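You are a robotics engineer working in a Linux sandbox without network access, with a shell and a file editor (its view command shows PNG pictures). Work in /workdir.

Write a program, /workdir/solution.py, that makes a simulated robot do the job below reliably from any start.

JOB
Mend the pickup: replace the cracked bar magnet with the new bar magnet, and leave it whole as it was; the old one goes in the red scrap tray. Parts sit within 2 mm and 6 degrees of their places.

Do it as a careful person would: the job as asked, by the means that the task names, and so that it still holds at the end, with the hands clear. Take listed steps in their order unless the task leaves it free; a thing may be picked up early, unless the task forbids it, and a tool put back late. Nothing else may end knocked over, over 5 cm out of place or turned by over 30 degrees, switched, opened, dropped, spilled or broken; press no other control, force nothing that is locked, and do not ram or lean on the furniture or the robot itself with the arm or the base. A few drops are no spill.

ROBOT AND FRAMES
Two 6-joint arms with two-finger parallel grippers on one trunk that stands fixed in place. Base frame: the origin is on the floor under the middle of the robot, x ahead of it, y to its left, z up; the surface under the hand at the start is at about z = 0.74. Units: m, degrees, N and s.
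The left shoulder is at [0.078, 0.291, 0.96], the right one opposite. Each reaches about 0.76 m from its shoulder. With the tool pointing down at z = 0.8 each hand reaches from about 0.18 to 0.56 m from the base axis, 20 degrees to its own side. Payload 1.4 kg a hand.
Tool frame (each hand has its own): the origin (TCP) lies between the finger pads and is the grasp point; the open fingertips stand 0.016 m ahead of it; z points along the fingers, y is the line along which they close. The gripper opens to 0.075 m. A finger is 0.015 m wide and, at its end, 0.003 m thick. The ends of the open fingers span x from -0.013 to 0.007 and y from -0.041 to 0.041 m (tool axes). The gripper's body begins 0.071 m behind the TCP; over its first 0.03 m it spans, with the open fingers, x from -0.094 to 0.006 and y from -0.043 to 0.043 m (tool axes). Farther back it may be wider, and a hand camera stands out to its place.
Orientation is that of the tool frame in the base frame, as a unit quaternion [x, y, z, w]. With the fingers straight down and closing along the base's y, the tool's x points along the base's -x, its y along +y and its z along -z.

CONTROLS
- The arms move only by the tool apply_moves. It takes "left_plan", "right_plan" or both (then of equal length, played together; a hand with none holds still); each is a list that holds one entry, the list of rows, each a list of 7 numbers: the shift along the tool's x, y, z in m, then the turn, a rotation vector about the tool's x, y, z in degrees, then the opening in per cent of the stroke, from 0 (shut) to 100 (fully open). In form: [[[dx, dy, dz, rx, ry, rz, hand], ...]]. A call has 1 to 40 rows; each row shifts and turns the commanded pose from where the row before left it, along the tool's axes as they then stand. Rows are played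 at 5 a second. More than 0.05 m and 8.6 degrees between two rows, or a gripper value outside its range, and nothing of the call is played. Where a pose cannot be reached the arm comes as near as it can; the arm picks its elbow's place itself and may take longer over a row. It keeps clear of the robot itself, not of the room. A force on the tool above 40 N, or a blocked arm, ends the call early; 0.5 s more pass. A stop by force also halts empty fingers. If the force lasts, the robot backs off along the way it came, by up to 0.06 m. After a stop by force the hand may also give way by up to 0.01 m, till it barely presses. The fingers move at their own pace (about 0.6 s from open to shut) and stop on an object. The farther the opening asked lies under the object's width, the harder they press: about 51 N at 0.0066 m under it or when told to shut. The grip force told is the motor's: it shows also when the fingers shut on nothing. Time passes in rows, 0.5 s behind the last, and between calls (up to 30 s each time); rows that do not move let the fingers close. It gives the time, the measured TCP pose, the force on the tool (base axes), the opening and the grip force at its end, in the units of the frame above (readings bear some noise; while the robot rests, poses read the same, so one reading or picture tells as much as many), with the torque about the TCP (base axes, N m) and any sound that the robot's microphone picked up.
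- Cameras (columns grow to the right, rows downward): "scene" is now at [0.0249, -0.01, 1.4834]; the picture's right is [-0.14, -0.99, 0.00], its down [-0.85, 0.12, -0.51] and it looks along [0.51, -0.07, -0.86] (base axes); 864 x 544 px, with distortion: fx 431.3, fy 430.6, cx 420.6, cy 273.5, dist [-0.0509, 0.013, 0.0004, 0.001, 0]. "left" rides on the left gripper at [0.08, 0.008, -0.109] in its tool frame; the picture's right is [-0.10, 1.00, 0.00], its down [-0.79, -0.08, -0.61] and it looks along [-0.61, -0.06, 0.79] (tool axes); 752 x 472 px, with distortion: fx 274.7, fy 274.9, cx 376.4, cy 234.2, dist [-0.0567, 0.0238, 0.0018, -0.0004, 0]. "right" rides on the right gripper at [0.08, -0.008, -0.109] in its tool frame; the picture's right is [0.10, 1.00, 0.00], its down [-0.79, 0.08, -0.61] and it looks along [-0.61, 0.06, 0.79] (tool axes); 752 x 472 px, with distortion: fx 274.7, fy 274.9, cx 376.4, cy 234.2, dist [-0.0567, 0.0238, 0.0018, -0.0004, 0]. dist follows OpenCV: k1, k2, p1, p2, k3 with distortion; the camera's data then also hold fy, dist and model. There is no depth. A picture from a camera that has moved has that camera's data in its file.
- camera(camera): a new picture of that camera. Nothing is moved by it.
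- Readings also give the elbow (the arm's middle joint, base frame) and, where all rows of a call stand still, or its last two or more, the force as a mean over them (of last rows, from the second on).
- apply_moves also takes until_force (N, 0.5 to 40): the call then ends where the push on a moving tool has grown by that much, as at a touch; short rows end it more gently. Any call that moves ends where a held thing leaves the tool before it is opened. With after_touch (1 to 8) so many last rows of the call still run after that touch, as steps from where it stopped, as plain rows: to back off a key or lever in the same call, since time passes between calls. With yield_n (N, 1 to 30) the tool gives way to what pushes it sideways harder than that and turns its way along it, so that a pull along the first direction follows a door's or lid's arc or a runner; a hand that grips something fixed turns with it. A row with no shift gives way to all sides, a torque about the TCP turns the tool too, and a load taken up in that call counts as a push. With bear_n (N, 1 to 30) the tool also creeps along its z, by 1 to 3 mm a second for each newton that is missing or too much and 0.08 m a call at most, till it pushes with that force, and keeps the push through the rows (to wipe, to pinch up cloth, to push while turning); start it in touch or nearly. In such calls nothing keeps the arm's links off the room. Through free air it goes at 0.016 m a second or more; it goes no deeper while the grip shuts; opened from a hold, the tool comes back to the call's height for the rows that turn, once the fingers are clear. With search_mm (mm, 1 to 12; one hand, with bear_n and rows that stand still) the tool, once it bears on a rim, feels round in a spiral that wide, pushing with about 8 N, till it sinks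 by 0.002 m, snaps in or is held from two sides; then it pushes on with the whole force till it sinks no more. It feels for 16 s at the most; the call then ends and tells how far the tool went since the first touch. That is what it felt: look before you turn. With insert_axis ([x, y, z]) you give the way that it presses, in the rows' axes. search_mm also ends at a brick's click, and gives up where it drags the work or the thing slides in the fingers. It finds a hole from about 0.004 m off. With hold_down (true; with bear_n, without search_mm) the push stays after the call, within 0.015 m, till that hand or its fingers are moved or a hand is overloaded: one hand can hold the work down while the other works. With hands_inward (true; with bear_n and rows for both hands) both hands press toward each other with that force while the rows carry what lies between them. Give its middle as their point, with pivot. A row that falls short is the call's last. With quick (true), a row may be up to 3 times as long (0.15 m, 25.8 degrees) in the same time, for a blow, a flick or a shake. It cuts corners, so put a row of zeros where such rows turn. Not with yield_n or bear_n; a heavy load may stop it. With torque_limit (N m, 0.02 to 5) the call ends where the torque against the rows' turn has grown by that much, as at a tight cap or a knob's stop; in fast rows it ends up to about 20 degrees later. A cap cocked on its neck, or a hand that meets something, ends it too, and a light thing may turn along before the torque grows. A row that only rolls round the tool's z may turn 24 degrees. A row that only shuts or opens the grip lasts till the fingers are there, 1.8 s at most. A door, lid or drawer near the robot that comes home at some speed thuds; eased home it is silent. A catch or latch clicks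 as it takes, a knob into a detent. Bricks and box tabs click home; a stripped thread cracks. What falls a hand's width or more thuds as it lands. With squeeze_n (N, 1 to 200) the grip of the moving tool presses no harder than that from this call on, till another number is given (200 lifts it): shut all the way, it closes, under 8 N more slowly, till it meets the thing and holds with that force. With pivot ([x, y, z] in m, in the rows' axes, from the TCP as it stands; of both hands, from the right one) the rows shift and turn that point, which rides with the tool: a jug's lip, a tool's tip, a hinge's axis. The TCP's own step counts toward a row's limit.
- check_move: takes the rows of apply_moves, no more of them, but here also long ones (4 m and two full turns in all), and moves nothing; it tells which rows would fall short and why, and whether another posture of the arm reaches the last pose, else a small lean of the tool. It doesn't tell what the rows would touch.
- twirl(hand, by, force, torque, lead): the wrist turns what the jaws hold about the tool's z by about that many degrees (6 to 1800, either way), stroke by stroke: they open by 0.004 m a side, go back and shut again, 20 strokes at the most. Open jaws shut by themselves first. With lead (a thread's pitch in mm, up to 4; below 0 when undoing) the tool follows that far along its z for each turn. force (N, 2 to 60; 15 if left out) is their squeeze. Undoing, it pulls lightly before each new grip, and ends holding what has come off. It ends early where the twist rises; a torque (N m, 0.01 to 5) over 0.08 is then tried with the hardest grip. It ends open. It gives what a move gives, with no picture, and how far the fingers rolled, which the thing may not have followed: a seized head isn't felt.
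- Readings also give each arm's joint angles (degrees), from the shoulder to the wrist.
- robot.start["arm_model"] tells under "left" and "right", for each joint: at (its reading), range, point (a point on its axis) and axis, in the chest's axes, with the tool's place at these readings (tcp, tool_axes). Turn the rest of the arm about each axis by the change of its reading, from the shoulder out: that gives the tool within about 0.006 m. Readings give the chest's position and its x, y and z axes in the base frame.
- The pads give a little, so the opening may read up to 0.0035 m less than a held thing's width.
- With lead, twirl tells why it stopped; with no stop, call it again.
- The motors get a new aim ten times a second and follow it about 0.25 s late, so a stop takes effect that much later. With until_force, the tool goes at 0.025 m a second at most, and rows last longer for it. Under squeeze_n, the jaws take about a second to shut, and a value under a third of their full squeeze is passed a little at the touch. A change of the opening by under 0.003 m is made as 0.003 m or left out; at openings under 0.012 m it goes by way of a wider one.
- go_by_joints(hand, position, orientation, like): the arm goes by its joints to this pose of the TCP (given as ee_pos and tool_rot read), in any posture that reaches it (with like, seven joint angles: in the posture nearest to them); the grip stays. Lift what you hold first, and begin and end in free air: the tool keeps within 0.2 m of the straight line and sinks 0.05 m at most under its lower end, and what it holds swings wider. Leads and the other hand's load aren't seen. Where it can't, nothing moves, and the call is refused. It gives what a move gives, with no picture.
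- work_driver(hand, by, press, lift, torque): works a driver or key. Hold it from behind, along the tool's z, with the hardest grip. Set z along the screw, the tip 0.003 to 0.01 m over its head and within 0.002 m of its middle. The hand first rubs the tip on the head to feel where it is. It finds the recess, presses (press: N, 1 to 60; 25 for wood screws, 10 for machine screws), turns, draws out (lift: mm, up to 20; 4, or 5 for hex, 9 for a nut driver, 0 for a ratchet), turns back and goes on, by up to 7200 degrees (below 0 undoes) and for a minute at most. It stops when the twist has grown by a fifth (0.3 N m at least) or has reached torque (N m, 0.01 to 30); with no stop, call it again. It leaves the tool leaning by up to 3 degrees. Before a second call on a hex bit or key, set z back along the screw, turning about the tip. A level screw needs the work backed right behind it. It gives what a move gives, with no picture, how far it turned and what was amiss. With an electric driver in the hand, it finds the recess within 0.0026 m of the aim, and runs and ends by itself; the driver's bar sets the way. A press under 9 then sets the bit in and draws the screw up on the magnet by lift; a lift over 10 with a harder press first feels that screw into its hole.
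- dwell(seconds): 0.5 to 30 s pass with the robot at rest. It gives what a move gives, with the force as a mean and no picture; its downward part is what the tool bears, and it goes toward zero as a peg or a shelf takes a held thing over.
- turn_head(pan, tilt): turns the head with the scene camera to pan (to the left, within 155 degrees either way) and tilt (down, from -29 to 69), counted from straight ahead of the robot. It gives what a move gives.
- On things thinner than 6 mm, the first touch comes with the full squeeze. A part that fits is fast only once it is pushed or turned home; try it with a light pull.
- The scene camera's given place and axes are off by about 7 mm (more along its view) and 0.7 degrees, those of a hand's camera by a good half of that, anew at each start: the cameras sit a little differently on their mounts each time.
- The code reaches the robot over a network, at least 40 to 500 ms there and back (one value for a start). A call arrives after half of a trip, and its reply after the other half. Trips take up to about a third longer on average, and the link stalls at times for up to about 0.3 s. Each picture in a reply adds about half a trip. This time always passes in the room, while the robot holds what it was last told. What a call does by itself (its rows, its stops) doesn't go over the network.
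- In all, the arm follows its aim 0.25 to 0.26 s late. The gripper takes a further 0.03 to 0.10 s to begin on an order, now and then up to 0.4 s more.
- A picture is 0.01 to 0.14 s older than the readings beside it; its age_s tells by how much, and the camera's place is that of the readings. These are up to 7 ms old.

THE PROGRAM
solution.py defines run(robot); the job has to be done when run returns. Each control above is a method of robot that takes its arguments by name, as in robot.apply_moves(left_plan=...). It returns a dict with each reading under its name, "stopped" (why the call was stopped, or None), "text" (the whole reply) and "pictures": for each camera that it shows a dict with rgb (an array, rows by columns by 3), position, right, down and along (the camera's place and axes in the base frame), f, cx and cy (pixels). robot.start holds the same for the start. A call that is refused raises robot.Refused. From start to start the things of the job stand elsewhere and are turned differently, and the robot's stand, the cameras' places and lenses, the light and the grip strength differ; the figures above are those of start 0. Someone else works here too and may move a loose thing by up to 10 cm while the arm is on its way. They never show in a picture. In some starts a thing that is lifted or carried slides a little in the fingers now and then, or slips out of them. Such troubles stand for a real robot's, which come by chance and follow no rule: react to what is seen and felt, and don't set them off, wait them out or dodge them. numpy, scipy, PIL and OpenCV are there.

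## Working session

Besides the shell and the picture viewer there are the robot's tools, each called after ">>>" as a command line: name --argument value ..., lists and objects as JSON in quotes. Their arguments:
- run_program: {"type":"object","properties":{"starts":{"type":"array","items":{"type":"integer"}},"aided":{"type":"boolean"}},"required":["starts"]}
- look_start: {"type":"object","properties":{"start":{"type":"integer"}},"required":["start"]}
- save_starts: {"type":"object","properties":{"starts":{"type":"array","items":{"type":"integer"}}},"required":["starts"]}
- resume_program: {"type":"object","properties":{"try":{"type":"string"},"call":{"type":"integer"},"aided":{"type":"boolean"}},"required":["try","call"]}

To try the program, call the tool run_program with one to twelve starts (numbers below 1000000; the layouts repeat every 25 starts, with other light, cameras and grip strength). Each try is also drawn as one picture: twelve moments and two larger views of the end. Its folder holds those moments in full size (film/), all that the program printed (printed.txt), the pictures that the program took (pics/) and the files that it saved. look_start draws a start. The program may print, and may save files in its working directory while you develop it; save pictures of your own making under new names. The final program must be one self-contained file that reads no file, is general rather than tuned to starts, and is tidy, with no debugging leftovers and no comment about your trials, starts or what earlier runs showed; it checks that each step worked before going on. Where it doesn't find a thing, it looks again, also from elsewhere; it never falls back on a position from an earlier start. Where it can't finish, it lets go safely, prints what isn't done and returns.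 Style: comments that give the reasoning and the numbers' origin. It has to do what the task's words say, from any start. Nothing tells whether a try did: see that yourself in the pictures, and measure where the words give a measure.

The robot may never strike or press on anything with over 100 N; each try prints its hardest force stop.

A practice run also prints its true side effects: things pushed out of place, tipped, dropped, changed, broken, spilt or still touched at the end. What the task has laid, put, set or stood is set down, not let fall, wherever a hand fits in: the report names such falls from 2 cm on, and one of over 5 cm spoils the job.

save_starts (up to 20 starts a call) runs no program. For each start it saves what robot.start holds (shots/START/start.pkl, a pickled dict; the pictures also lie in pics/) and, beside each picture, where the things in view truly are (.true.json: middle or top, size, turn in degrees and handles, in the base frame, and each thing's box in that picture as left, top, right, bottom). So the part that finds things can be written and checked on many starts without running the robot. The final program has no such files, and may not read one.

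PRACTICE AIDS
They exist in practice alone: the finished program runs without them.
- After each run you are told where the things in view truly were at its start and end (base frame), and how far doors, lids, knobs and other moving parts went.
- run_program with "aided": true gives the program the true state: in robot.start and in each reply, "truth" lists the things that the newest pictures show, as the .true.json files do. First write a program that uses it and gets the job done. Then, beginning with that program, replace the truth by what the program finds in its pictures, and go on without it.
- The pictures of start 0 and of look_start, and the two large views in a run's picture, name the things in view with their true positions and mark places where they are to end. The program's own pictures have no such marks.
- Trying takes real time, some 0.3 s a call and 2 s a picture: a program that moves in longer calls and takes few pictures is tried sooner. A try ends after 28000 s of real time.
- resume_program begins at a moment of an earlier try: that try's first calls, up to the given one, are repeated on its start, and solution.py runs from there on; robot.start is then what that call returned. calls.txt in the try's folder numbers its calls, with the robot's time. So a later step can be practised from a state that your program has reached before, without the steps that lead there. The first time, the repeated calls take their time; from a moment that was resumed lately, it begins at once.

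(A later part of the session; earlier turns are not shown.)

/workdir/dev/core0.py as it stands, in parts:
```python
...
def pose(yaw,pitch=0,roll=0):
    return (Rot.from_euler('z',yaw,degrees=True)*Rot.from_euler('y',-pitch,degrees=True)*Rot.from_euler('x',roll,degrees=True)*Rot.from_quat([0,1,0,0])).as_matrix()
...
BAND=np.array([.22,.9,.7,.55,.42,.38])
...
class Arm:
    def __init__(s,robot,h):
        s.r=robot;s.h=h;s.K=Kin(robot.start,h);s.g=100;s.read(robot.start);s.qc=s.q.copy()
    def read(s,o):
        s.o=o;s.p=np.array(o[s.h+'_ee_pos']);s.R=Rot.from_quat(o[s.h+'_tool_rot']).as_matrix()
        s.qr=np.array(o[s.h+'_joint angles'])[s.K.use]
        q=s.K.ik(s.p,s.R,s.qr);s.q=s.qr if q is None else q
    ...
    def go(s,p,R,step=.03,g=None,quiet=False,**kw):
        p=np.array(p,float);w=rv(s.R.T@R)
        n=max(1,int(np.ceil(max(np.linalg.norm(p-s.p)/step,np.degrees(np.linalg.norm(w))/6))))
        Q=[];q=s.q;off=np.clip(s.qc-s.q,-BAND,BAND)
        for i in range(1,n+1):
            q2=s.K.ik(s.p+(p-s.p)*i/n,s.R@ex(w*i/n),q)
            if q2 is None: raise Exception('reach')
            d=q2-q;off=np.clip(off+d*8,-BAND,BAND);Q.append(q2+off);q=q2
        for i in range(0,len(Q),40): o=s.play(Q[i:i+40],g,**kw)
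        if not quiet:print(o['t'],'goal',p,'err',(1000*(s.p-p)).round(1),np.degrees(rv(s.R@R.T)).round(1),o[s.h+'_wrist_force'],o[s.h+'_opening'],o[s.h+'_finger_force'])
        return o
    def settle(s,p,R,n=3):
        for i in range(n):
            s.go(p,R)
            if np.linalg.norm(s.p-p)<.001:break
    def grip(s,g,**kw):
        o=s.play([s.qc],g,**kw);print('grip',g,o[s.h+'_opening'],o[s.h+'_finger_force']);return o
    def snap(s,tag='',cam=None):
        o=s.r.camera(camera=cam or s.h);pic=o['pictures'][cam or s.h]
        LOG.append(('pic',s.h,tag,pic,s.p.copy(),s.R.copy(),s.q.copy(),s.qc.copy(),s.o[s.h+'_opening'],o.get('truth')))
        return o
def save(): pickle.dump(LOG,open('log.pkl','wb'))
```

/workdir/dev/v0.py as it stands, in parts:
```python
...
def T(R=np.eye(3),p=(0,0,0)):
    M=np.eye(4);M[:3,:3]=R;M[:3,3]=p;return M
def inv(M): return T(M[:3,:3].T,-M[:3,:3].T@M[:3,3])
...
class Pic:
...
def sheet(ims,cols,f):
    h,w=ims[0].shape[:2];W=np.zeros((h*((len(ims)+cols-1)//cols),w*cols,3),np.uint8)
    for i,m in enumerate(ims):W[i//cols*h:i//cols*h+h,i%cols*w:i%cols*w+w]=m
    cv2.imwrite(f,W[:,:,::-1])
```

View /workdir/pics/m1.png

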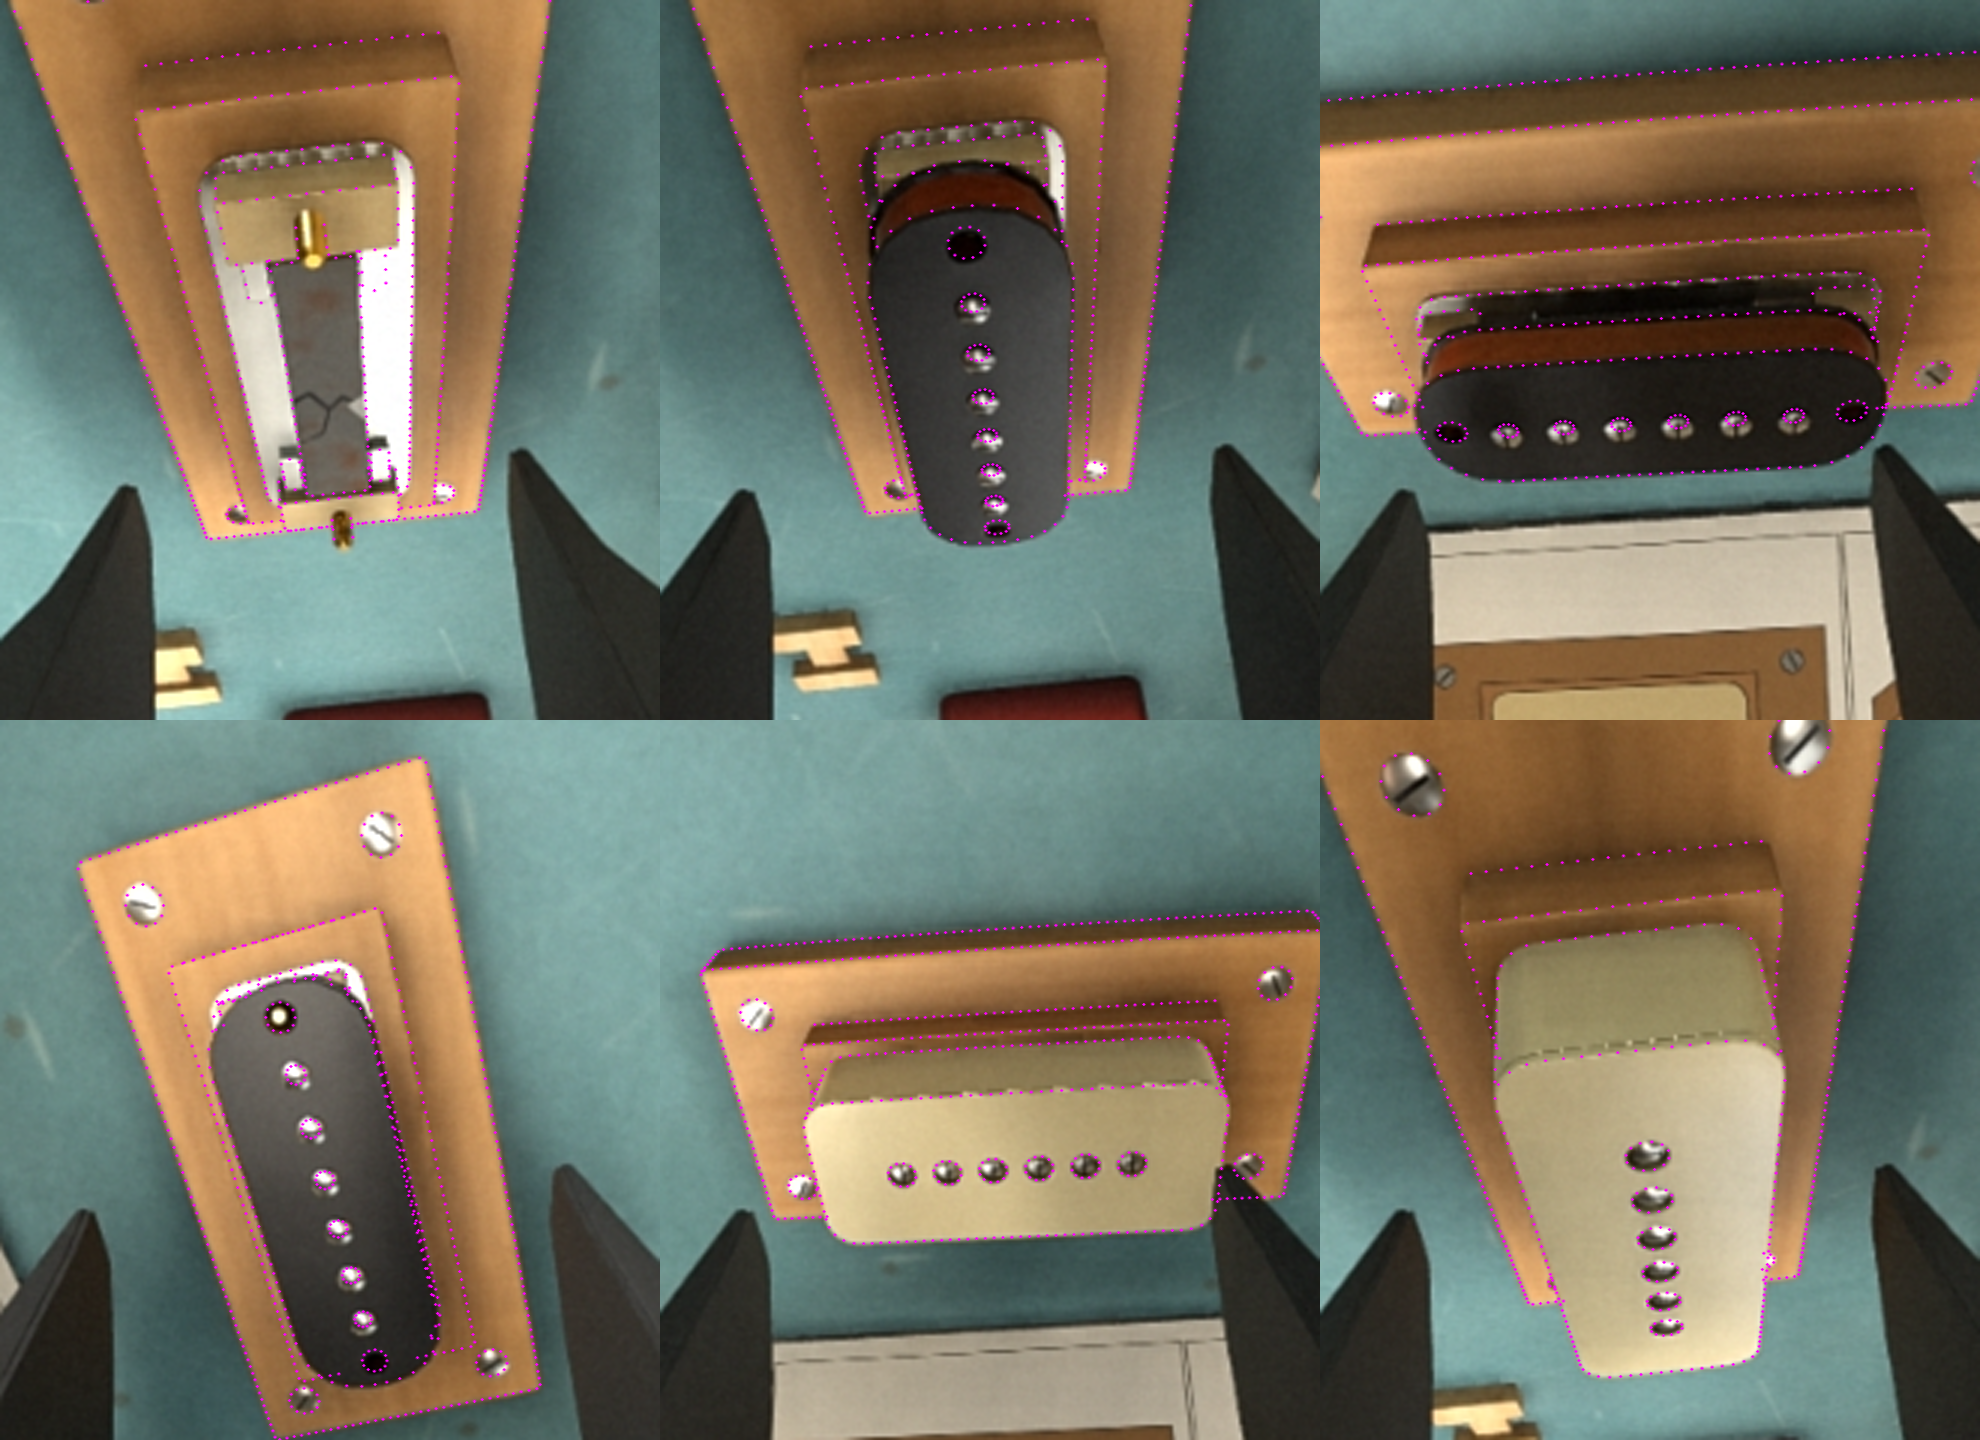

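```bash
cd /workdir; cat > dev/f1.py <<'E'
import sys,glob;sys.path.insert(0,'dev')
from v0 import *
ims=[]
for f in ['runs/009_start0/pics/114_left.png','runs/009_start0/pics/104_left.png','runs/009_start0/pics/086_left.png','runs/004_start0/pics/032_left.png']:
    p=Pic(f);im=(255*(p.rgb/255.)**.55).astype(np.uint8);ims.append(cv2.resize(im[170:380,210:530],None,fx=3,fy=3,interpolation=cv2.INTER_CUBIC))
sheet(ims,2,'pics/m1.png')
for s in range(0,12):
    d=pickle.load(open(f'shots/{s}/start.pkl','rb'))
    for h in ('left','right'):
        p=Pic(d['pictures'][h]);X=inv(T(Rot.from_quat(d[h+'_tool_rot']).as_matrix(),d[h+'_ee_pos']))@p.T
        print(s,h,p.f,p.c,p.k,p.rgb.shape,X[:3,3]*1000,X[:3,2])
E
python3 dev/f1.py
```

```text
0 left [274.7 274.9] [376.4 234.2] [-0.0567  0.0238  0.0018 -0.0004  0.    ] (472, 752, 3) [  80.8527    7.2501 -109.6944] [-0.6084 -0.0588  0.7914]
0 right [274.7 274.9] [376.4 234.2] [-0.0567  0.0238  0.0018 -0.0004  0.    ] (472, 752, 3) [  79.2444   -8.0253 -109.4805] [-0.6096  0.0591  0.7905]
1 left [274.7 274.9] [376.4 234.2] [-0.0567  0.0238  0.0018 -0.0004  0.    ] (472, 752, 3) [  81.1948    8.3282 -109.2513] [-0.6092 -0.0601  0.7907]
1 right [274.7 274.9] [376.4 234.2] [-0.0567  0.0238  0.0018 -0.0004  0.    ] (472, 752, 3) [  80.2202   -8.4912 -109.5555] [-0.6079  0.0581  0.7919]
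2 left [274.7 274.9] [376.4 234.2] [-0.0567  0.0238  0.0018 -0.0004  0.    ] (472, 752, 3) [  80.4858    8.9732 -109.6122] [-0.6107 -0.0576  0.7898]
2 right [274.7 274.9] [376.4 234.2] [-0.0567  0.0238  0.0018 -0.0004  0.    ] (472, 752, 3) [  80.6887   -8.6101 -109.8696] [-0.6089  0.0604  0.791 ]
3 left [274.7 274.9] [376.4 234.2] [-0.0567  0.0238  0.0018 -0.0004  0.    ] (472, 752, 3) [  79.9876    8.9375 -109.8329] [-0.6099 -0.0605  0.7901]
3 right [274.7 274.9] [376.4 234.2] [-0.0567  0.0238  0.0018 -0.0004  0.    ] (472, 752, 3) [  80.5192   -7.9124 -109.8376] [-0.6087  0.058   0.7913]
4 left [274.7 274.9] [376.4 234.2] [-0.0567  0.0238  0.0018 -0.0004  0.    ] (472, 752, 3) [  78.9437    7.5662 -109.5751] [-0.609  -0.0588  0.791 ]
4 right [274.7 274.9] [376.4 234.2] [-0.0567  0.0238  0.0018 -0.0004  0.    ] (472, 752, 3) [  80.3815   -7.6331 -109.0228] [-0.6081  0.0601  0.7916]
5 left [274.7 274.9] [376.4 234.2] [-0.0567  0.0238  0.0018 -0.0004  0.    ] (472, 752, 3) [  80.8056    7.6818 -109.726 ] [-0.6094 -0.0597  0.7906]
5 right [274.7 274.9] [376.4 234.2] [-0.0567  0.0238  0.0018 -0.0004  0.    ] (472, 752, 3) [  79.8386   -8.4692 -109.6132] [-0.6086  0.0589  0.7913]
6 left [274.7 274.9] [376.4 234.2] [-0.0567  0.0238  0.0018 -0.0004  0.    ] (472, 752, 3) [  80.0113    6.9869 -109.6024] [-0.6095 -0.0607  0.7905]
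6 right [274.7 274.9] [376.4 234.2] [-0.0567  0.0238  0.0018 -0.0004  0.    ] (472, 752, 3) [  79.3358   -7.6969 -109.379 ] [-0.6094  0.0608  0.7905]
7 left [274.7 274.9] [376.4 234.2] [-0.0567  0.0238  0.0018 -0.0004  0.    ] (472, 752, 3) [  78.8985    8.0534 -109.8422] [-0.6077 -0.0585  0.792 ]
7 right [274.7 274.9] [376.4 234.2] [-0.0567  0.0238  0.0018 -0.0004  0.    ] (472, 752, 3) [  80.1579   -7.0258 -109.6622] [-0.6076  0.0602  0.792 ]
8 left [274.7 274.9] [376.4 234.2] [-0.0567  0.0238  0.0018 -0.0004  0.    ] (472, 752, 3) [  80.1499    6.9642 -109.5806] [-0.6098 -0.0608  0.7902]
8 right [274.7 274.9] [376.4 234.2] [-0.0567  0.0238  0.0018 -0.0004  0.    ] (472, 752, 3) [  79.3215   -7.1196 -109.3209] [-0.6095  0.059   0.7906]
9 left [274.7 274.9] [376.4 234.2] [-0.0567  0.0238  0.0018 -0.0004  0.    ] (472, 752, 3) [  79.0892    7.8355 -110.0242] [-0.6085 -0.0591  0.7913]
9 right [274.7 274.9] [376.4 234.2] [-0.0567  0.0238  0.0018 -0.0004  0.    ] (472, 752, 3) [  80.8047   -7.2101 -109.4064] [-0.6098  0.0581  0.7904]
10 left [274.7 274.9] [376.4 234.2] [-0.0567  0.0238  0.0018 -0.0004  0.    ] (472, 752, 3) [  79.0283    7.3637 -109.9433] [-0.6095 -0.0603  0.7905]
10 right [274.7 274.9] [376.4 234.2] [-0.0567  0.0238  0.0018 -0.0004  0.    ] (472, 752, 3) [  80.1729   -6.9669 -109.5565] [-0.6084  0.0598  0.7913]
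11 left [274.7 274.9] [376.4 234.2] [-0.0567  0.0238  0.0018 -0.0004  0.    ] (472, 752, 3) [  80.5537    6.2966 -109.949 ] [-0.6103 -0.0601  0.7899]
11 right [274.7 274.9] [376.4 234.2] [-0.0567  0.0238  0.0018 -0.0004  0.    ] (472, 752, 3) [  79.2863   -7.5794 -109.6823] [-0.6092  0.0589  0.7908]
```

View /workdir/pics/m1.png

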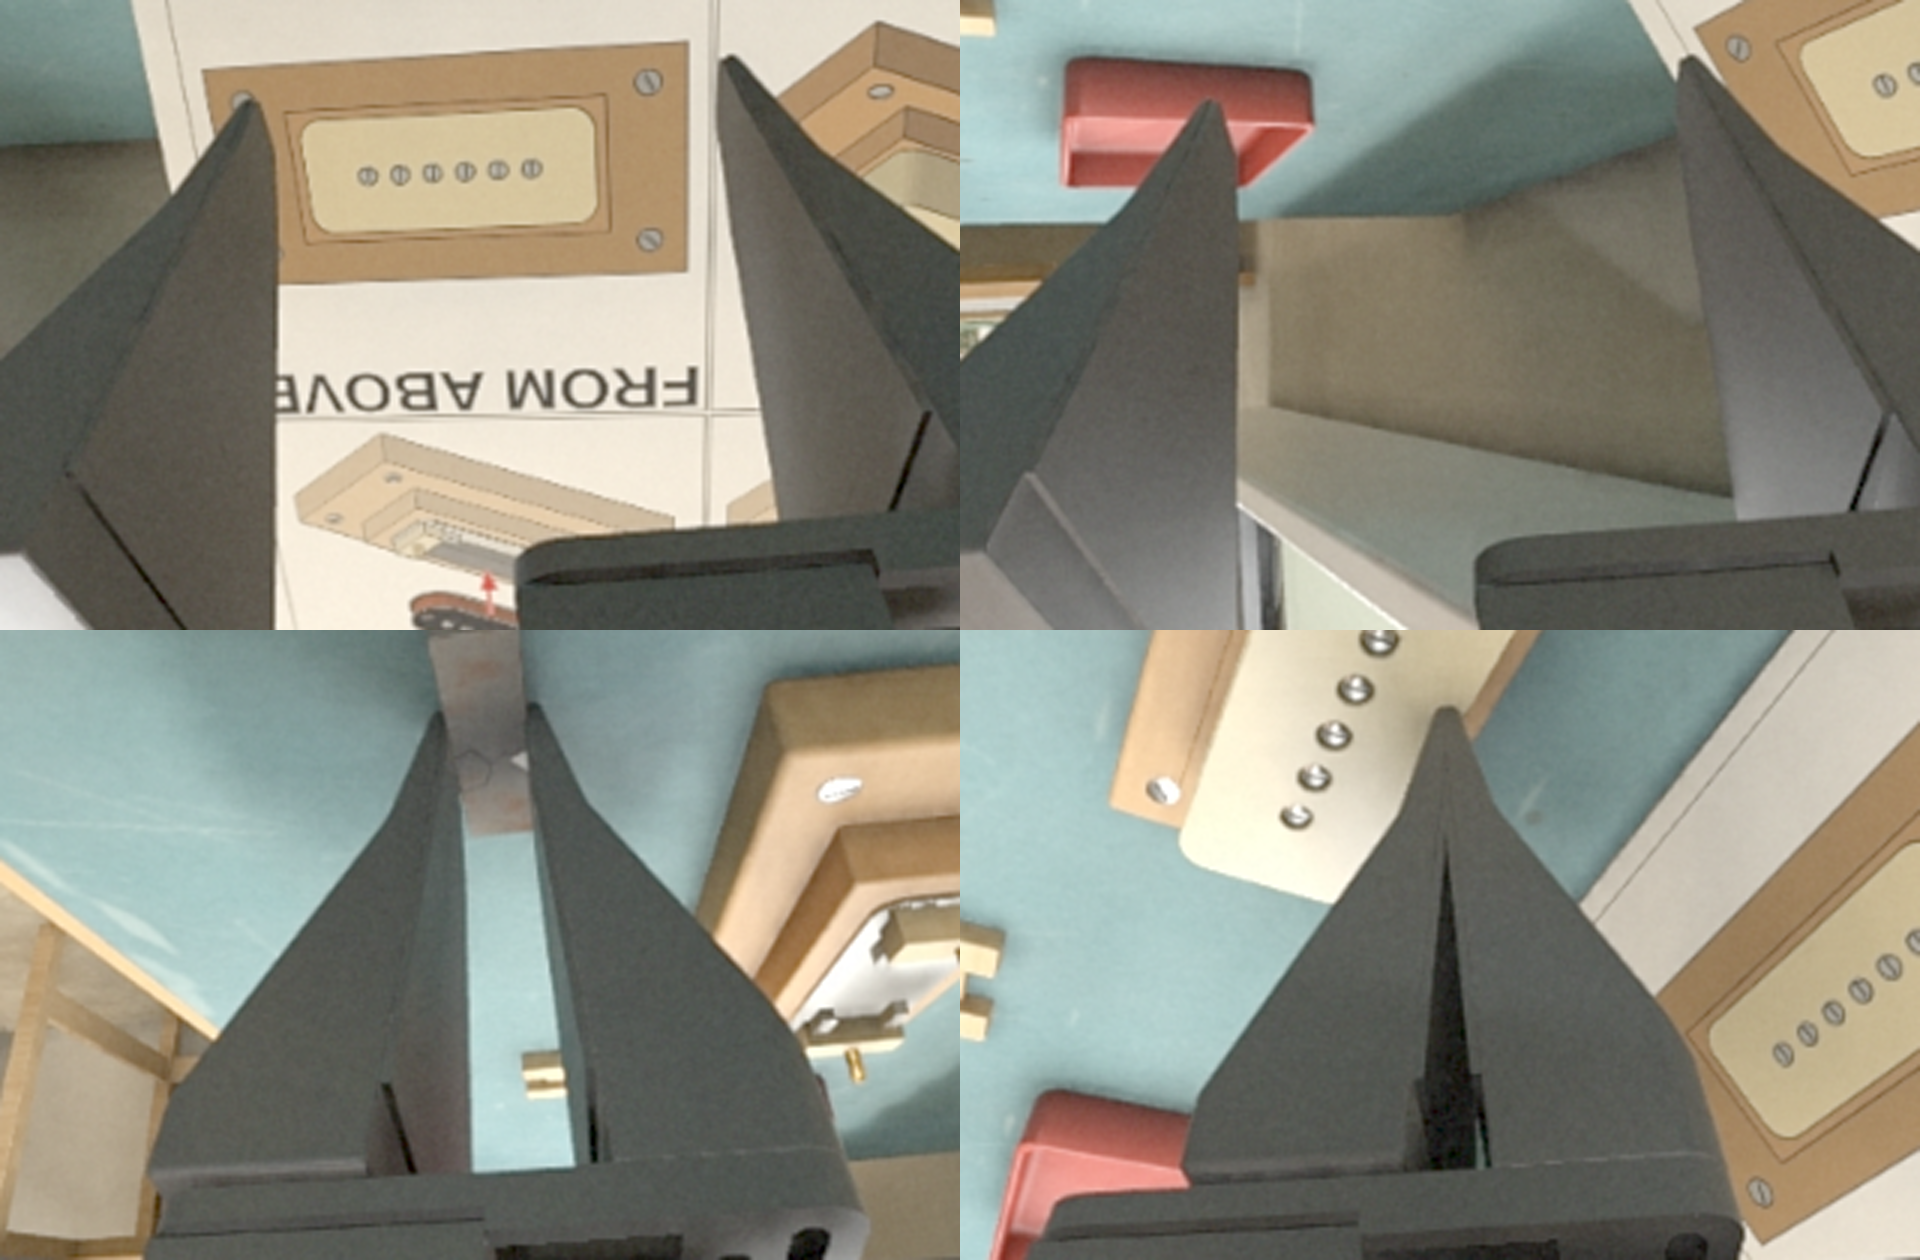

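```bash
cd /workdir; python3 - <<'E'
import re
s=open('dev/core0.py').read()
s=s.replace("s.read(robot.start);s.qc=s.q.copy()","s.read(robot.start);s.qc=s.q.copy();s.band=BAND.copy();s.P=np.array([np.diag([(.5*b)**2,(.25*b)**2]) for b in BAND])")
s=s.replace("off=np.clip(s.qc-s.q,-BAND,BAND)","off=np.clip(s.qc-s.q,-s.band,s.band);q0=s.q.copy()").replace("off=np.clip(off+d*8,-BAND,BAND)","off=np.clip(off+d*12,-s.band,s.band)")
s=s.replace("        if not quiet:print(","""        s.learn(off,q0)
        if not quiet:print(""")
s=s.replace("    def settle(","""    def learn(s,off,q0):
        for j in range(6):
            s.P[j]+=np.diag([.03**2+(.01*abs(s.q-q0).max()*BAND[j])**2,.01**2])
            lag=s.qc[j]-s.q[j]
            if abs(off[j])>.95*s.band[j] and (s.q[j]-q0[j])*np.sign(off[j])>.15 or abs(lag)>s.band[j]:
                H=np.array([1,np.sign(lag)]);e=lag-H[1]*s.band[j];k=s.P[j]@H/(H@s.P[j]@H+(.06+.1*BAND[j])**2)
                s.qc[j]-=k[0]*e;s.band[j]+=k[1]*e;s.P[j]-=np.outer(k,H@s.P[j])
    def settle(""")
open('dev/core0.py','w').write(s)
E
cat > dev/e1.py <<'E'
def run(robot):
    try: main(robot)
    finally: save()
def main(robot):
    L=Arm(robot,'left');Rr=Arm(robot,'right')
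    T={t['name']:t for t in robot.start['truth']}
    for A,sg in((L,1),(Rr,-1)):
        A.go([.21,sg*.33,1.0],pose(0,10))
    robot.turn_head(pan=3,tilt=56)
    o=L.snap('scene','scene');T={t['name']:t for t in o['truth']}
    for A in(Rr,L):
        for g in (100,55,15):
            A.grip(g);A.snap('fing')
    L.grip(70)
    c=np.array(T['pickup cover']['centre']);y=T['pickup cover']['yaw'];R=pose(y,22)
    L.go([.3,.2,.96],pose(-20,15));L.go(c+[-.06,0,.12],R);L.go(c+[0,0,.06],R);L.snap('cover')
    p=c+[0,0,.04];L.go(p,R);L.snap('cover')
    rng=np.random.default_rng(0)
    for i in range(5):
        p=c+[0,0,.04]+rng.normal(0,.002,3)
        for k in range(3): L.go(p,R)
        L.snap('fine')
    print(L.band)
E
cat dev/core0.py dev/e1.py > solution.py
```

```text
(no output)
```

>>> run_program --starts '[1,2,7,8,11,13,17,19,21,22,23,24]' --aided true

```text
start 1: the program ran to its end; ended at 44 s after 43 calls; force stops 0; side effects: none; picture: runs/010_start1/film.png
truly, at the start (base frame, m): new bar magnet middle [0.523, 0.129, 0.743], turned 166.0 degrees; wound bobbin middle [0.545, 0.23, 0.782], turned -90.0 degrees; pickup cover middle [0.545, 0.23, 0.779], turned -90.0 degrees; red scrap tray top [0.555, -0.06, 0.744], turned -90.0 degrees; magnet rest middle [0.475, 0.06, 0.744], turned -90.0 degrees; red scrap tray middle [0.555, -0.06, 0.752], turned -90.0 degrees; pickup leaflet middle [0.718, 0.386, 0.873], turned -97.0 degrees
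truly, at the end (base frame, m): new bar magnet middle [0.523, 0.129, 0.743], turned 166.0 degrees; wound bobbin middle [0.545, 0.23, 0.782], turned -90.0 degrees; pickup cover middle [0.545, 0.23, 0.779], turned -90.0 degrees; red scrap tray top [0.555, -0.06, 0.744], turned -90.0 degrees; magnet rest middle [0.475, 0.06, 0.744], turned -90.0 degrees; pickup leaflet middle [0.718, 0.386, 0.873], turned -97.0 degrees; red scrap tray middle [0.555, -0.06, 0.752], turned -90.0 degrees
1.9 goal [0.21 0.33 1.  ] err [ 0.2 -1.   1.1] [ 0.2 -0.1 -0.2] [1.3, -1.4, -0.2] 0.0749 0.1
4.7 goal [ 0.21 -0.33  1.  ] err [-2.1 -0.6  0.3] [-0.   0.   0.1] [1.0, 0.4, 0.2] 0.0749 0.1
grip 100 0.0749 0.1
grip 55 0.041 0.2
grip 15 0.011 0.1
grip 100 0.0749 0.1
grip 55 0.041 0.0
grip 15 0.011 0.1
grip 70 0.0524 0.1
19.7 goal [0.3  0.2  0.96] err [ 2.1 -0.2 -1.9] [-0.2  0.1  0.3] [-0.5, 0.9, 0.0] 0.0524 0.1
23.0 goal [0.485 0.23  0.899] err [0.1 1.4 1.7] [-0.2 -0.2  0. ] [-4.6, -0.1, -0.3] 0.0524 0.0
24.4 goal [0.545 0.23  0.839] err [-0.9 -0.9 -0.1] [ 0.2 -0.4  0.1] [-3.3, -1.0, 0.0] 0.0524 0.1
25.9 goal [0.545 0.23  0.819] err [-3.  -1.  -1.5] [-0.1  0.3 -0.4] [0.2, -0.7, 0.3] 0.0524 0.0
27.3 goal [0.5453 0.2297 0.8203] err [-3.3  0.7 -4. ] [0.2 1.  0.2] [-4.8, 0.0, -0.6] 0.0524 0.0
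28.4 goal [0.5453 0.2297 0.8203] err [-0.8 -0.3 -2.2] [-0.   0.4 -0.3] [6.9, 0.5, -0.6] 0.0524 0.1
29.4 goal [0.5453 0.2297 0.8203] err [-2.2  1.  -3.2] [0.3 0.7 0. ] [2.9, -0.3, -0.8] 0.0524 0.0
30.8 goal [0.5452 0.2289 0.8197] err [-2.8 -0.9 -3.1] [0.1 0.7 0. ] [-0.2, 0.0, -0.3] 0.0524 0.0
32.0 goal [0.5452 0.2289 0.8197] err [4.4 0.4 4. ] [-0.2 -0.8 -0. ] [4.4, -0.5, -1.0] 0.0524 0.0
33.2 goal [0.5452 0.2289 0.8197] err [1.  0.2 0.7] [ 0.2 -0.2 -0. ] [6.6, 0.0, -0.8] 0.0524 0.1
34.6 goal [0.5476 0.2319 0.8176] err [-0.3 -1.1  1.3] [-0.1 -0.1 -0.1] [-3.6, -0.8, 0.0] 0.0524 0.1
35.7 goal [0.5476 0.2319 0.8176] err [-0.   0.2 -0.4] [-0.   0.2 -0. ] [-4.0, 0.0, -0.1] 0.0524 0.0
36.7 goal [0.5476 0.2319 0.8176] err [-1.7 -0.5 -2.6] [-0.   0.5  0.1] [3.8, -1.0, -0.2] 0.0524 0.0
38.1 goal [0.5425 0.2288 0.8191] err [-0.8  0.9 -0.8] [-0.   0.5 -0.1] [5.3, -0.2, -0.2] 0.0524 0.1
39.1 goal [0.5425 0.2288 0.8191] err [-1.1  0.8 -1. ] [ 0.1  0.2 -0. ] [2.4, -0.4, -0.7] 0.0524 0.0
40.0 goal [0.5425 0.2288 0.8191] err [ 1.6 -0.6  2.6] [-0.1 -0.4 -0.1] [2.4, 1.1, 0.0] 0.0524 0.1
41.5 goal [0.5403 0.2296 0.8165] err [-0.6  1.7  0.6] [-0.  -0.1  0.2] [5.7, -0.2, -0.5] 0.0524 0.0
42.5 goal [0.5403 0.2296 0.8165] err [-0.6 -0.5  1.2] [0.2 0.2 0. ] [-1.4, 0.8, 0.7] 0.0524 0.0
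43.6 goal [0.5403 0.2296 0.8165] err [-2.4  2.  -3.3] [-0.1  0.6  0.2] [2.0, -0.8, 0.6] 0.0524 0.1
[0.2429 1.0851 0.541  0.4127 0.3383 0.2619]

start 2: the program ran to its end; ended at 37 s after 43 calls; force stops 0; side effects: none; picture: runs/010_start2/film.png
truly, at the start (base frame, m): new bar magnet middle [0.452, 0.205, 0.743], turned -75.0 degrees; wound bobbin middle [0.545, 0.13, 0.782], turned -90.0 degrees; pickup cover middle [0.545, 0.13, 0.779], turned -90.0 degrees; red scrap tray top [0.555, -0.16, 0.744], turned -90.0 degrees; magnet rest middle [0.475, -0.04, 0.744], turned -90.0 degrees; red scrap tray middle [0.555, -0.16, 0.752], turned -90.0 degrees
truly, at the end (base frame, m): new bar magnet middle [0.452, 0.205, 0.743], turned -75.0 degrees; wound bobbin middle [0.545, 0.13, 0.782], turned -90.0 degrees; pickup cover middle [0.545, 0.13, 0.779], turned -90.0 degrees; red scrap tray top [0.555, -0.16, 0.744], turned -90.0 degrees; magnet rest middle [0.475, -0.04, 0.744], turned -90.0 degrees; pickup leaflet middle [0.72, 0.269, 0.873], turned -83.0 degrees; red scrap tray middle [0.555, -0.16, 0.752], turned -90.0 degrees
2.0 goal [0.21 0.33 1.  ] err [-3.4  0.3 -0.6] [ 0.3 -0.4  0. ] [0.9, -0.6, 2.1] 0.0749 0.2
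4.7 goal [ 0.21 -0.33  1.  ] err [-1.8 -0.7  0. ] [-0.2  0.   0.2] [2.0, 1.1, 1.8] 0.0749 0.0
grip 100 0.0749 0.2
grip 55 0.041 0.0
grip 15 0.011 0.0
grip 100 0.0749 0.1
grip 55 0.041 0.1
grip 15 0.011 0.1
grip 70 0.0528 0.0
16.6 goal [0.3  0.2  0.96] err [-2. -1. -3.] [-0.2  0.1  0.1] [-0.7, 1.0, -0.2] 0.0528 0.0
19.7 goal [0.485 0.13  0.899] err [ 3.  -3.4  3.9] [-0.8 -1.   0.2] [-0.8, -0.4, -0.3] 0.0528 0.1
20.9 goal [0.545 0.13  0.839] err [-2.7  1.3 -0.2] [ 0.3  0.3 -0.2] [-6.7, 1.9, -0.7] 0.0528 0.0
22.0 goal [0.545 0.13  0.819] err [-0.7  0.7 -1.3] [0.1 0.6 0.4] [0.9, 0.3, 1.3] 0.0528 0.2
23.1 goal [0.5453 0.1297 0.8203] err [-1.8 -1.7 -1.5] [ 0.2  0.3 -0.3] [-3.9, 0.9, -0.5] 0.0528 0.1
24.0 goal [0.5453 0.1297 0.8203] err [ 0.1 -0.1 -2. ] [-0.1 -0.   0.2] [-1.0, 0.5, -0.7] 0.0528 0.0
25.0 goal [0.5453 0.1297 0.8203] err [ 1.8 -2.3  3.7] [-0.1 -0.6 -0.2] [-4.6, 1.4, -1.7] 0.0528 0.1
26.1 goal [0.5452 0.1289 0.8197] err [ 2.8 -0.8  0.5] [-0.3 -0.4 -0.2] [0.2, 0.1, 1.1] 0.0528 0.1
27.1 goal [0.5452 0.1289 0.8197] err [-0.3 -1.7 -0.4] [-0.  -0.  -0.2] [3.0, -0.8, -0.6] 0.0528 0.1
28.0 goal [0.5452 0.1289 0.8197] err [-4.4  1.4 -3.5] [0.4 1.1 0.2] [-0.7, -0.2, -0.2] 0.0528 0.0
29.1 goal [0.5476 0.1319 0.8176] err [ 6.4 -4.3  6.8] [-0.6 -1.5  0.1] [-6.8, 0.6, 0.0] 0.0528 0.1
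29.9 goal [0.5476 0.1319 0.8176] err [-4.2  1.4 -7.1] [ 0.4  1.  -0.1] [3.7, -0.7, 0.4] 0.0528 0.7
30.9 goal [0.5476 0.1319 0.8176] err [-0.8 -1.8 -0.6] [-0.  0. -0.] [-2.9, 1.6, -2.2] 0.0528 0.0
32.0 goal [0.5425 0.1288 0.8191] err [1.1 0.4 0.4] [-0.  -0.2  0. ] [4.0, -1.4, -0.2] 0.0528 0.0
32.9 goal [0.5425 0.1288 0.8191] err [-0.8 -0.3 -1.2] [-0.   0.1 -0.2] [-1.1, 0.7, -0.8] 0.0528 0.1
33.7 goal [0.5425 0.1288 0.8191] err [1.8 0.8 2.1] [-0.1 -0.5  0.3] [-2.8, 0.6, -1.1] 0.0528 0.1
34.8 goal [0.5403 0.1296 0.8165] err [-0.5 -1.5 -2.9] [ 0.1  0.3 -0.2] [5.7, -1.8, 0.8] 0.0528 0.1
35.7 goal [0.5403 0.1296 0.8165] err [-0.8  1.  -2.3] [0.1 0.2 0.1] [-3.6, 0.3, -0.9] 0.0528 0.0
36.5 goal [0.5403 0.1296 0.8165] err [ 4.8 -2.8  9.9] [-0.3 -1.2 -0.3] [-2.2, -0.3, -1.4] 0.0528 0.0
[0.1406 0.8358 0.95   0.4621 0.4277 0.2422]

start 7: the program ran to its end; ended at 34 s after 43 calls; force stops 0; side effects: none; picture: runs/010_start7/film.png
truly, at the start (base frame, m): new bar magnet middle [0.359, -0.141, 0.743], turned -127.0 degrees; wound bobbin middle [0.495, 0.08, 0.782], turned -90.0 degrees; pickup cover middle [0.495, 0.08, 0.779], turned -90.0 degrees; red scrap tray top [0.505, -0.21, 0.744], turned -90.0 degrees; magnet rest middle [0.425, -0.09, 0.744], turned -90.0 degrees; red scrap tray middle [0.505, -0.21, 0.752], turned -90.0 degrees; pickup leaflet middle [0.658, 0.256, 0.873], turned -85.0 degrees
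truly, at the end (base frame, m): new bar magnet middle [0.359, -0.141, 0.743], turned -127.0 degrees; wound bobbin middle [0.495, 0.08, 0.782], turned -90.0 degrees; pickup cover middle [0.495, 0.08, 0.779], turned -90.0 degrees; red scrap tray top [0.505, -0.21, 0.744], turned -90.0 degrees; magnet rest middle [0.425, -0.09, 0.744], turned -90.0 degrees; pickup leaflet middle [0.658, 0.256, 0.873], turned -85.0 degrees; red scrap tray middle [0.505, -0.21, 0.752], turned -90.0 degrees
2.4 goal [0.21 0.33 1.  ] err [-0.7 -1.1  1.1] [ 0.5 -0.6  0. ] [1.2, -0.6, 0.1] 0.075 0.0
4.6 goal [ 0.21 -0.33  1.  ] err [ 0.4 -1.3  1.4] [-0.4 -0.1  0.1] [1.6, 2.0, 2.2] 0.075 0.1
grip 100 0.075 0.1
grip 55 0.041 0.0
grip 15 0.0111 0.1
grip 100 0.075 0.1
grip 55 0.041 0.3
grip 15 0.0111 0.0
grip 70 0.052 0.1
15.4 goal [0.3  0.2  0.96] err [-1.3  0.3 -3.4] [-0.3  0.8  0.3] [0.0, 1.1, -1.1] 0.052 0.1
18.4 goal [0.435 0.08  0.899] err [ 0.4 -1.6  1.4] [-0.5 -0.2 -0. ] [-4.0, 1.4, -1.3] 0.052 0.0
19.6 goal [0.495 0.08  0.839] err [0.1 2.1 1.7] [0.2 0.1 0.2] [-6.0, 1.6, 0.0] 0.052 0.0
20.5 goal [0.495 0.08  0.819] err [-4.5  1.  -2. ] [ 0.4  0.7 -0.5] [-1.5, 0.0, 1.4] 0.052 0.1
21.6 goal [0.4953 0.0797 0.8203] err [ 2.9  0.4 -1. ] [-0.2 -0.2 -0.1] [0.6, -0.7, 0.0] 0.052 0.1
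22.4 goal [0.4953 0.0797 0.8203] err [ 0.2 -0.9 -3.2] [ 0.1 -0.1 -0.1] [3.3, -2.1, -2.2] 0.052 0.0
23.2 goal [0.4953 0.0797 0.8203] err [-0.3  0.8 -0.5] [-0.1  0.6  0.1] [-1.7, 0.3, -1.3] 0.052 0.1
24.1 goal [0.4952 0.0789 0.8197] err [ 1.  -0.4  1.5] [ 0.1 -0.3  0.4] [2.9, -0.5, -0.8] 0.052 0.1
25.0 goal [0.4952 0.0789 0.8197] err [-0.7  0.6  1.3] [0.2 0.2 0.2] [0.4, -0.3, -0.1] 0.052 0.1
25.8 goal [0.4952 0.0789 0.8197] err [-0.4  1.   0.9] [-0.   0.2  0.1] [-2.5, 1.0, 0.1] 0.052 0.1
26.7 goal [0.4976 0.0819 0.8176] err [ 1.3 -1.9  1.7] [-0.1 -0.5 -0.2] [-3.7, 0.5, -0.2] 0.052 0.1
27.5 goal [0.4976 0.0819 0.8176] err [-1.   0.2  0.2] [0.1 0.3 0. ] [-1.1, -0.3, 0.2] 0.052 0.1
28.3 goal [0.4976 0.0819 0.8176] err [-0.  -0.2 -0.5] [-0.  -0.  -0.1] [0.9, -0.5, 0.5] 0.052 0.1
29.3 goal [0.4925 0.0788 0.8191] err [ 0.3  0.1 -2.6] [ 0.3  0.1 -0.1] [1.0, -1.4, -0.1] 0.052 0.0
30.1 goal [0.4925 0.0788 0.8191] err [1.5 1.2 0.7] [-0.1 -0.   0.3] [4.8, -1.9, -0.3] 0.052 0.2
30.9 goal [0.4925 0.0788 0.8191] err [ 1.  -0.1  1.4] [ 0.1 -0.5 -0.2] [0.6, 0.5, -1.4] 0.052 0.1
31.9 goal [0.4903 0.0796 0.8165] err [0.8 0.5 1.6] [-0.1 -0.2  0.2] [3.2, -0.7, 0.0] 0.052 0.0
32.7 goal [0.4903 0.0796 0.8165] err [-0.2  0.   1.2] [-0.  -0.  -0.2] [0.2, -0.1, 0.5] 0.052 0.0
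33.5 goal [0.4903 0.0796 0.8165] err [-0.   0.   0.8] [-0.   0.   0.2] [-1.6, 1.4, -0.2] 0.052 0.0
[0.2068 0.9714 0.4575 0.3877 0.438  0.4032]

start 8: the program ran to its end; ended at 37 s after 43 calls; force stops 0; side effects: none; picture: runs/010_start8/film.png
truly, at the start (base frame, m): new bar magnet middle [0.544, 0.181, 0.743], turned 138.0 degrees; wound bobbin middle [0.495, 0.08, 0.782], turned -90.0 degrees; pickup cover middle [0.495, 0.08, 0.779], turned -90.0 degrees; red scrap tray top [0.505, -0.21, 0.744], turned -90.0 degrees; magnet rest middle [0.425, -0.09, 0.744], turned -90.0 degrees; red scrap tray middle [0.505, -0.21, 0.752], turned -90.0 degrees; pickup leaflet middle [0.695, 0.213, 0.873], turned -89.0 degrees
truly, at the end (base frame, m): new bar magnet middle [0.544, 0.181, 0.743], turned 138.0 degrees; wound bobbin middle [0.495, 0.08, 0.782], turned -90.0 degrees; pickup cover middle [0.495, 0.08, 0.779], turned -90.0 degrees; red scrap tray top [0.505, -0.21, 0.744], turned -90.0 degrees; magnet rest middle [0.425, -0.09, 0.744], turned -90.0 degrees; pickup leaflet middle [0.695, 0.213, 0.873], turned -89.0 degrees; red scrap tray middle [0.505, -0.21, 0.752], turned -90.0 degrees
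2.0 goal [0.21 0.33 1.  ] err [-0.7  0.3 -0.9] [ 0.4 -0.3  0.3] [1.4, -0.5, 1.1] 0.075 0.1
4.5 goal [ 0.21 -0.33  1.  ] err [-1.3  0.7  0.3] [ 0.  -0.6 -0.2] [1.1, 0.2, 1.0] 0.075 0.0
grip 100 0.075 0.2
grip 55 0.0409 0.1
grip 15 0.011 0.1
grip 100 0.075 0.0
grip 55 0.0409 0.0
grip 15 0.011 0.1
grip 70 0.0528 0.0
16.8 goal [0.3  0.2  0.96] err [-1.2 -0.4 -0.7] [-0.2  0.8 -0.1] [-2.3, 1.2, -0.7] 0.0528 0.1
19.9 goal [0.435 0.08  0.899] err [-1.5 -1.5  2.5] [-0.2  0.  -0. ] [-3.9, 1.2, -1.0] 0.0528 0.0
21.1 goal [0.495 0.08  0.839] err [-1.5  2.6  1.3] [ 0.2  0.6 -0. ] [-5.5, 2.2, -0.6] 0.0528 0.1
22.3 goal [0.495 0.08  0.819] err [-0.1  0.4 -0.2] [ 0.1 -0.1 -0.1] [-3.3, 1.0, 0.5] 0.0528 0.2
23.5 goal [0.4953 0.0797 0.8203] err [-1.9 -0.  -0.9] [ 0.2  0.9 -0.2] [-4.7, 1.6, -0.5] 0.0528 0.1
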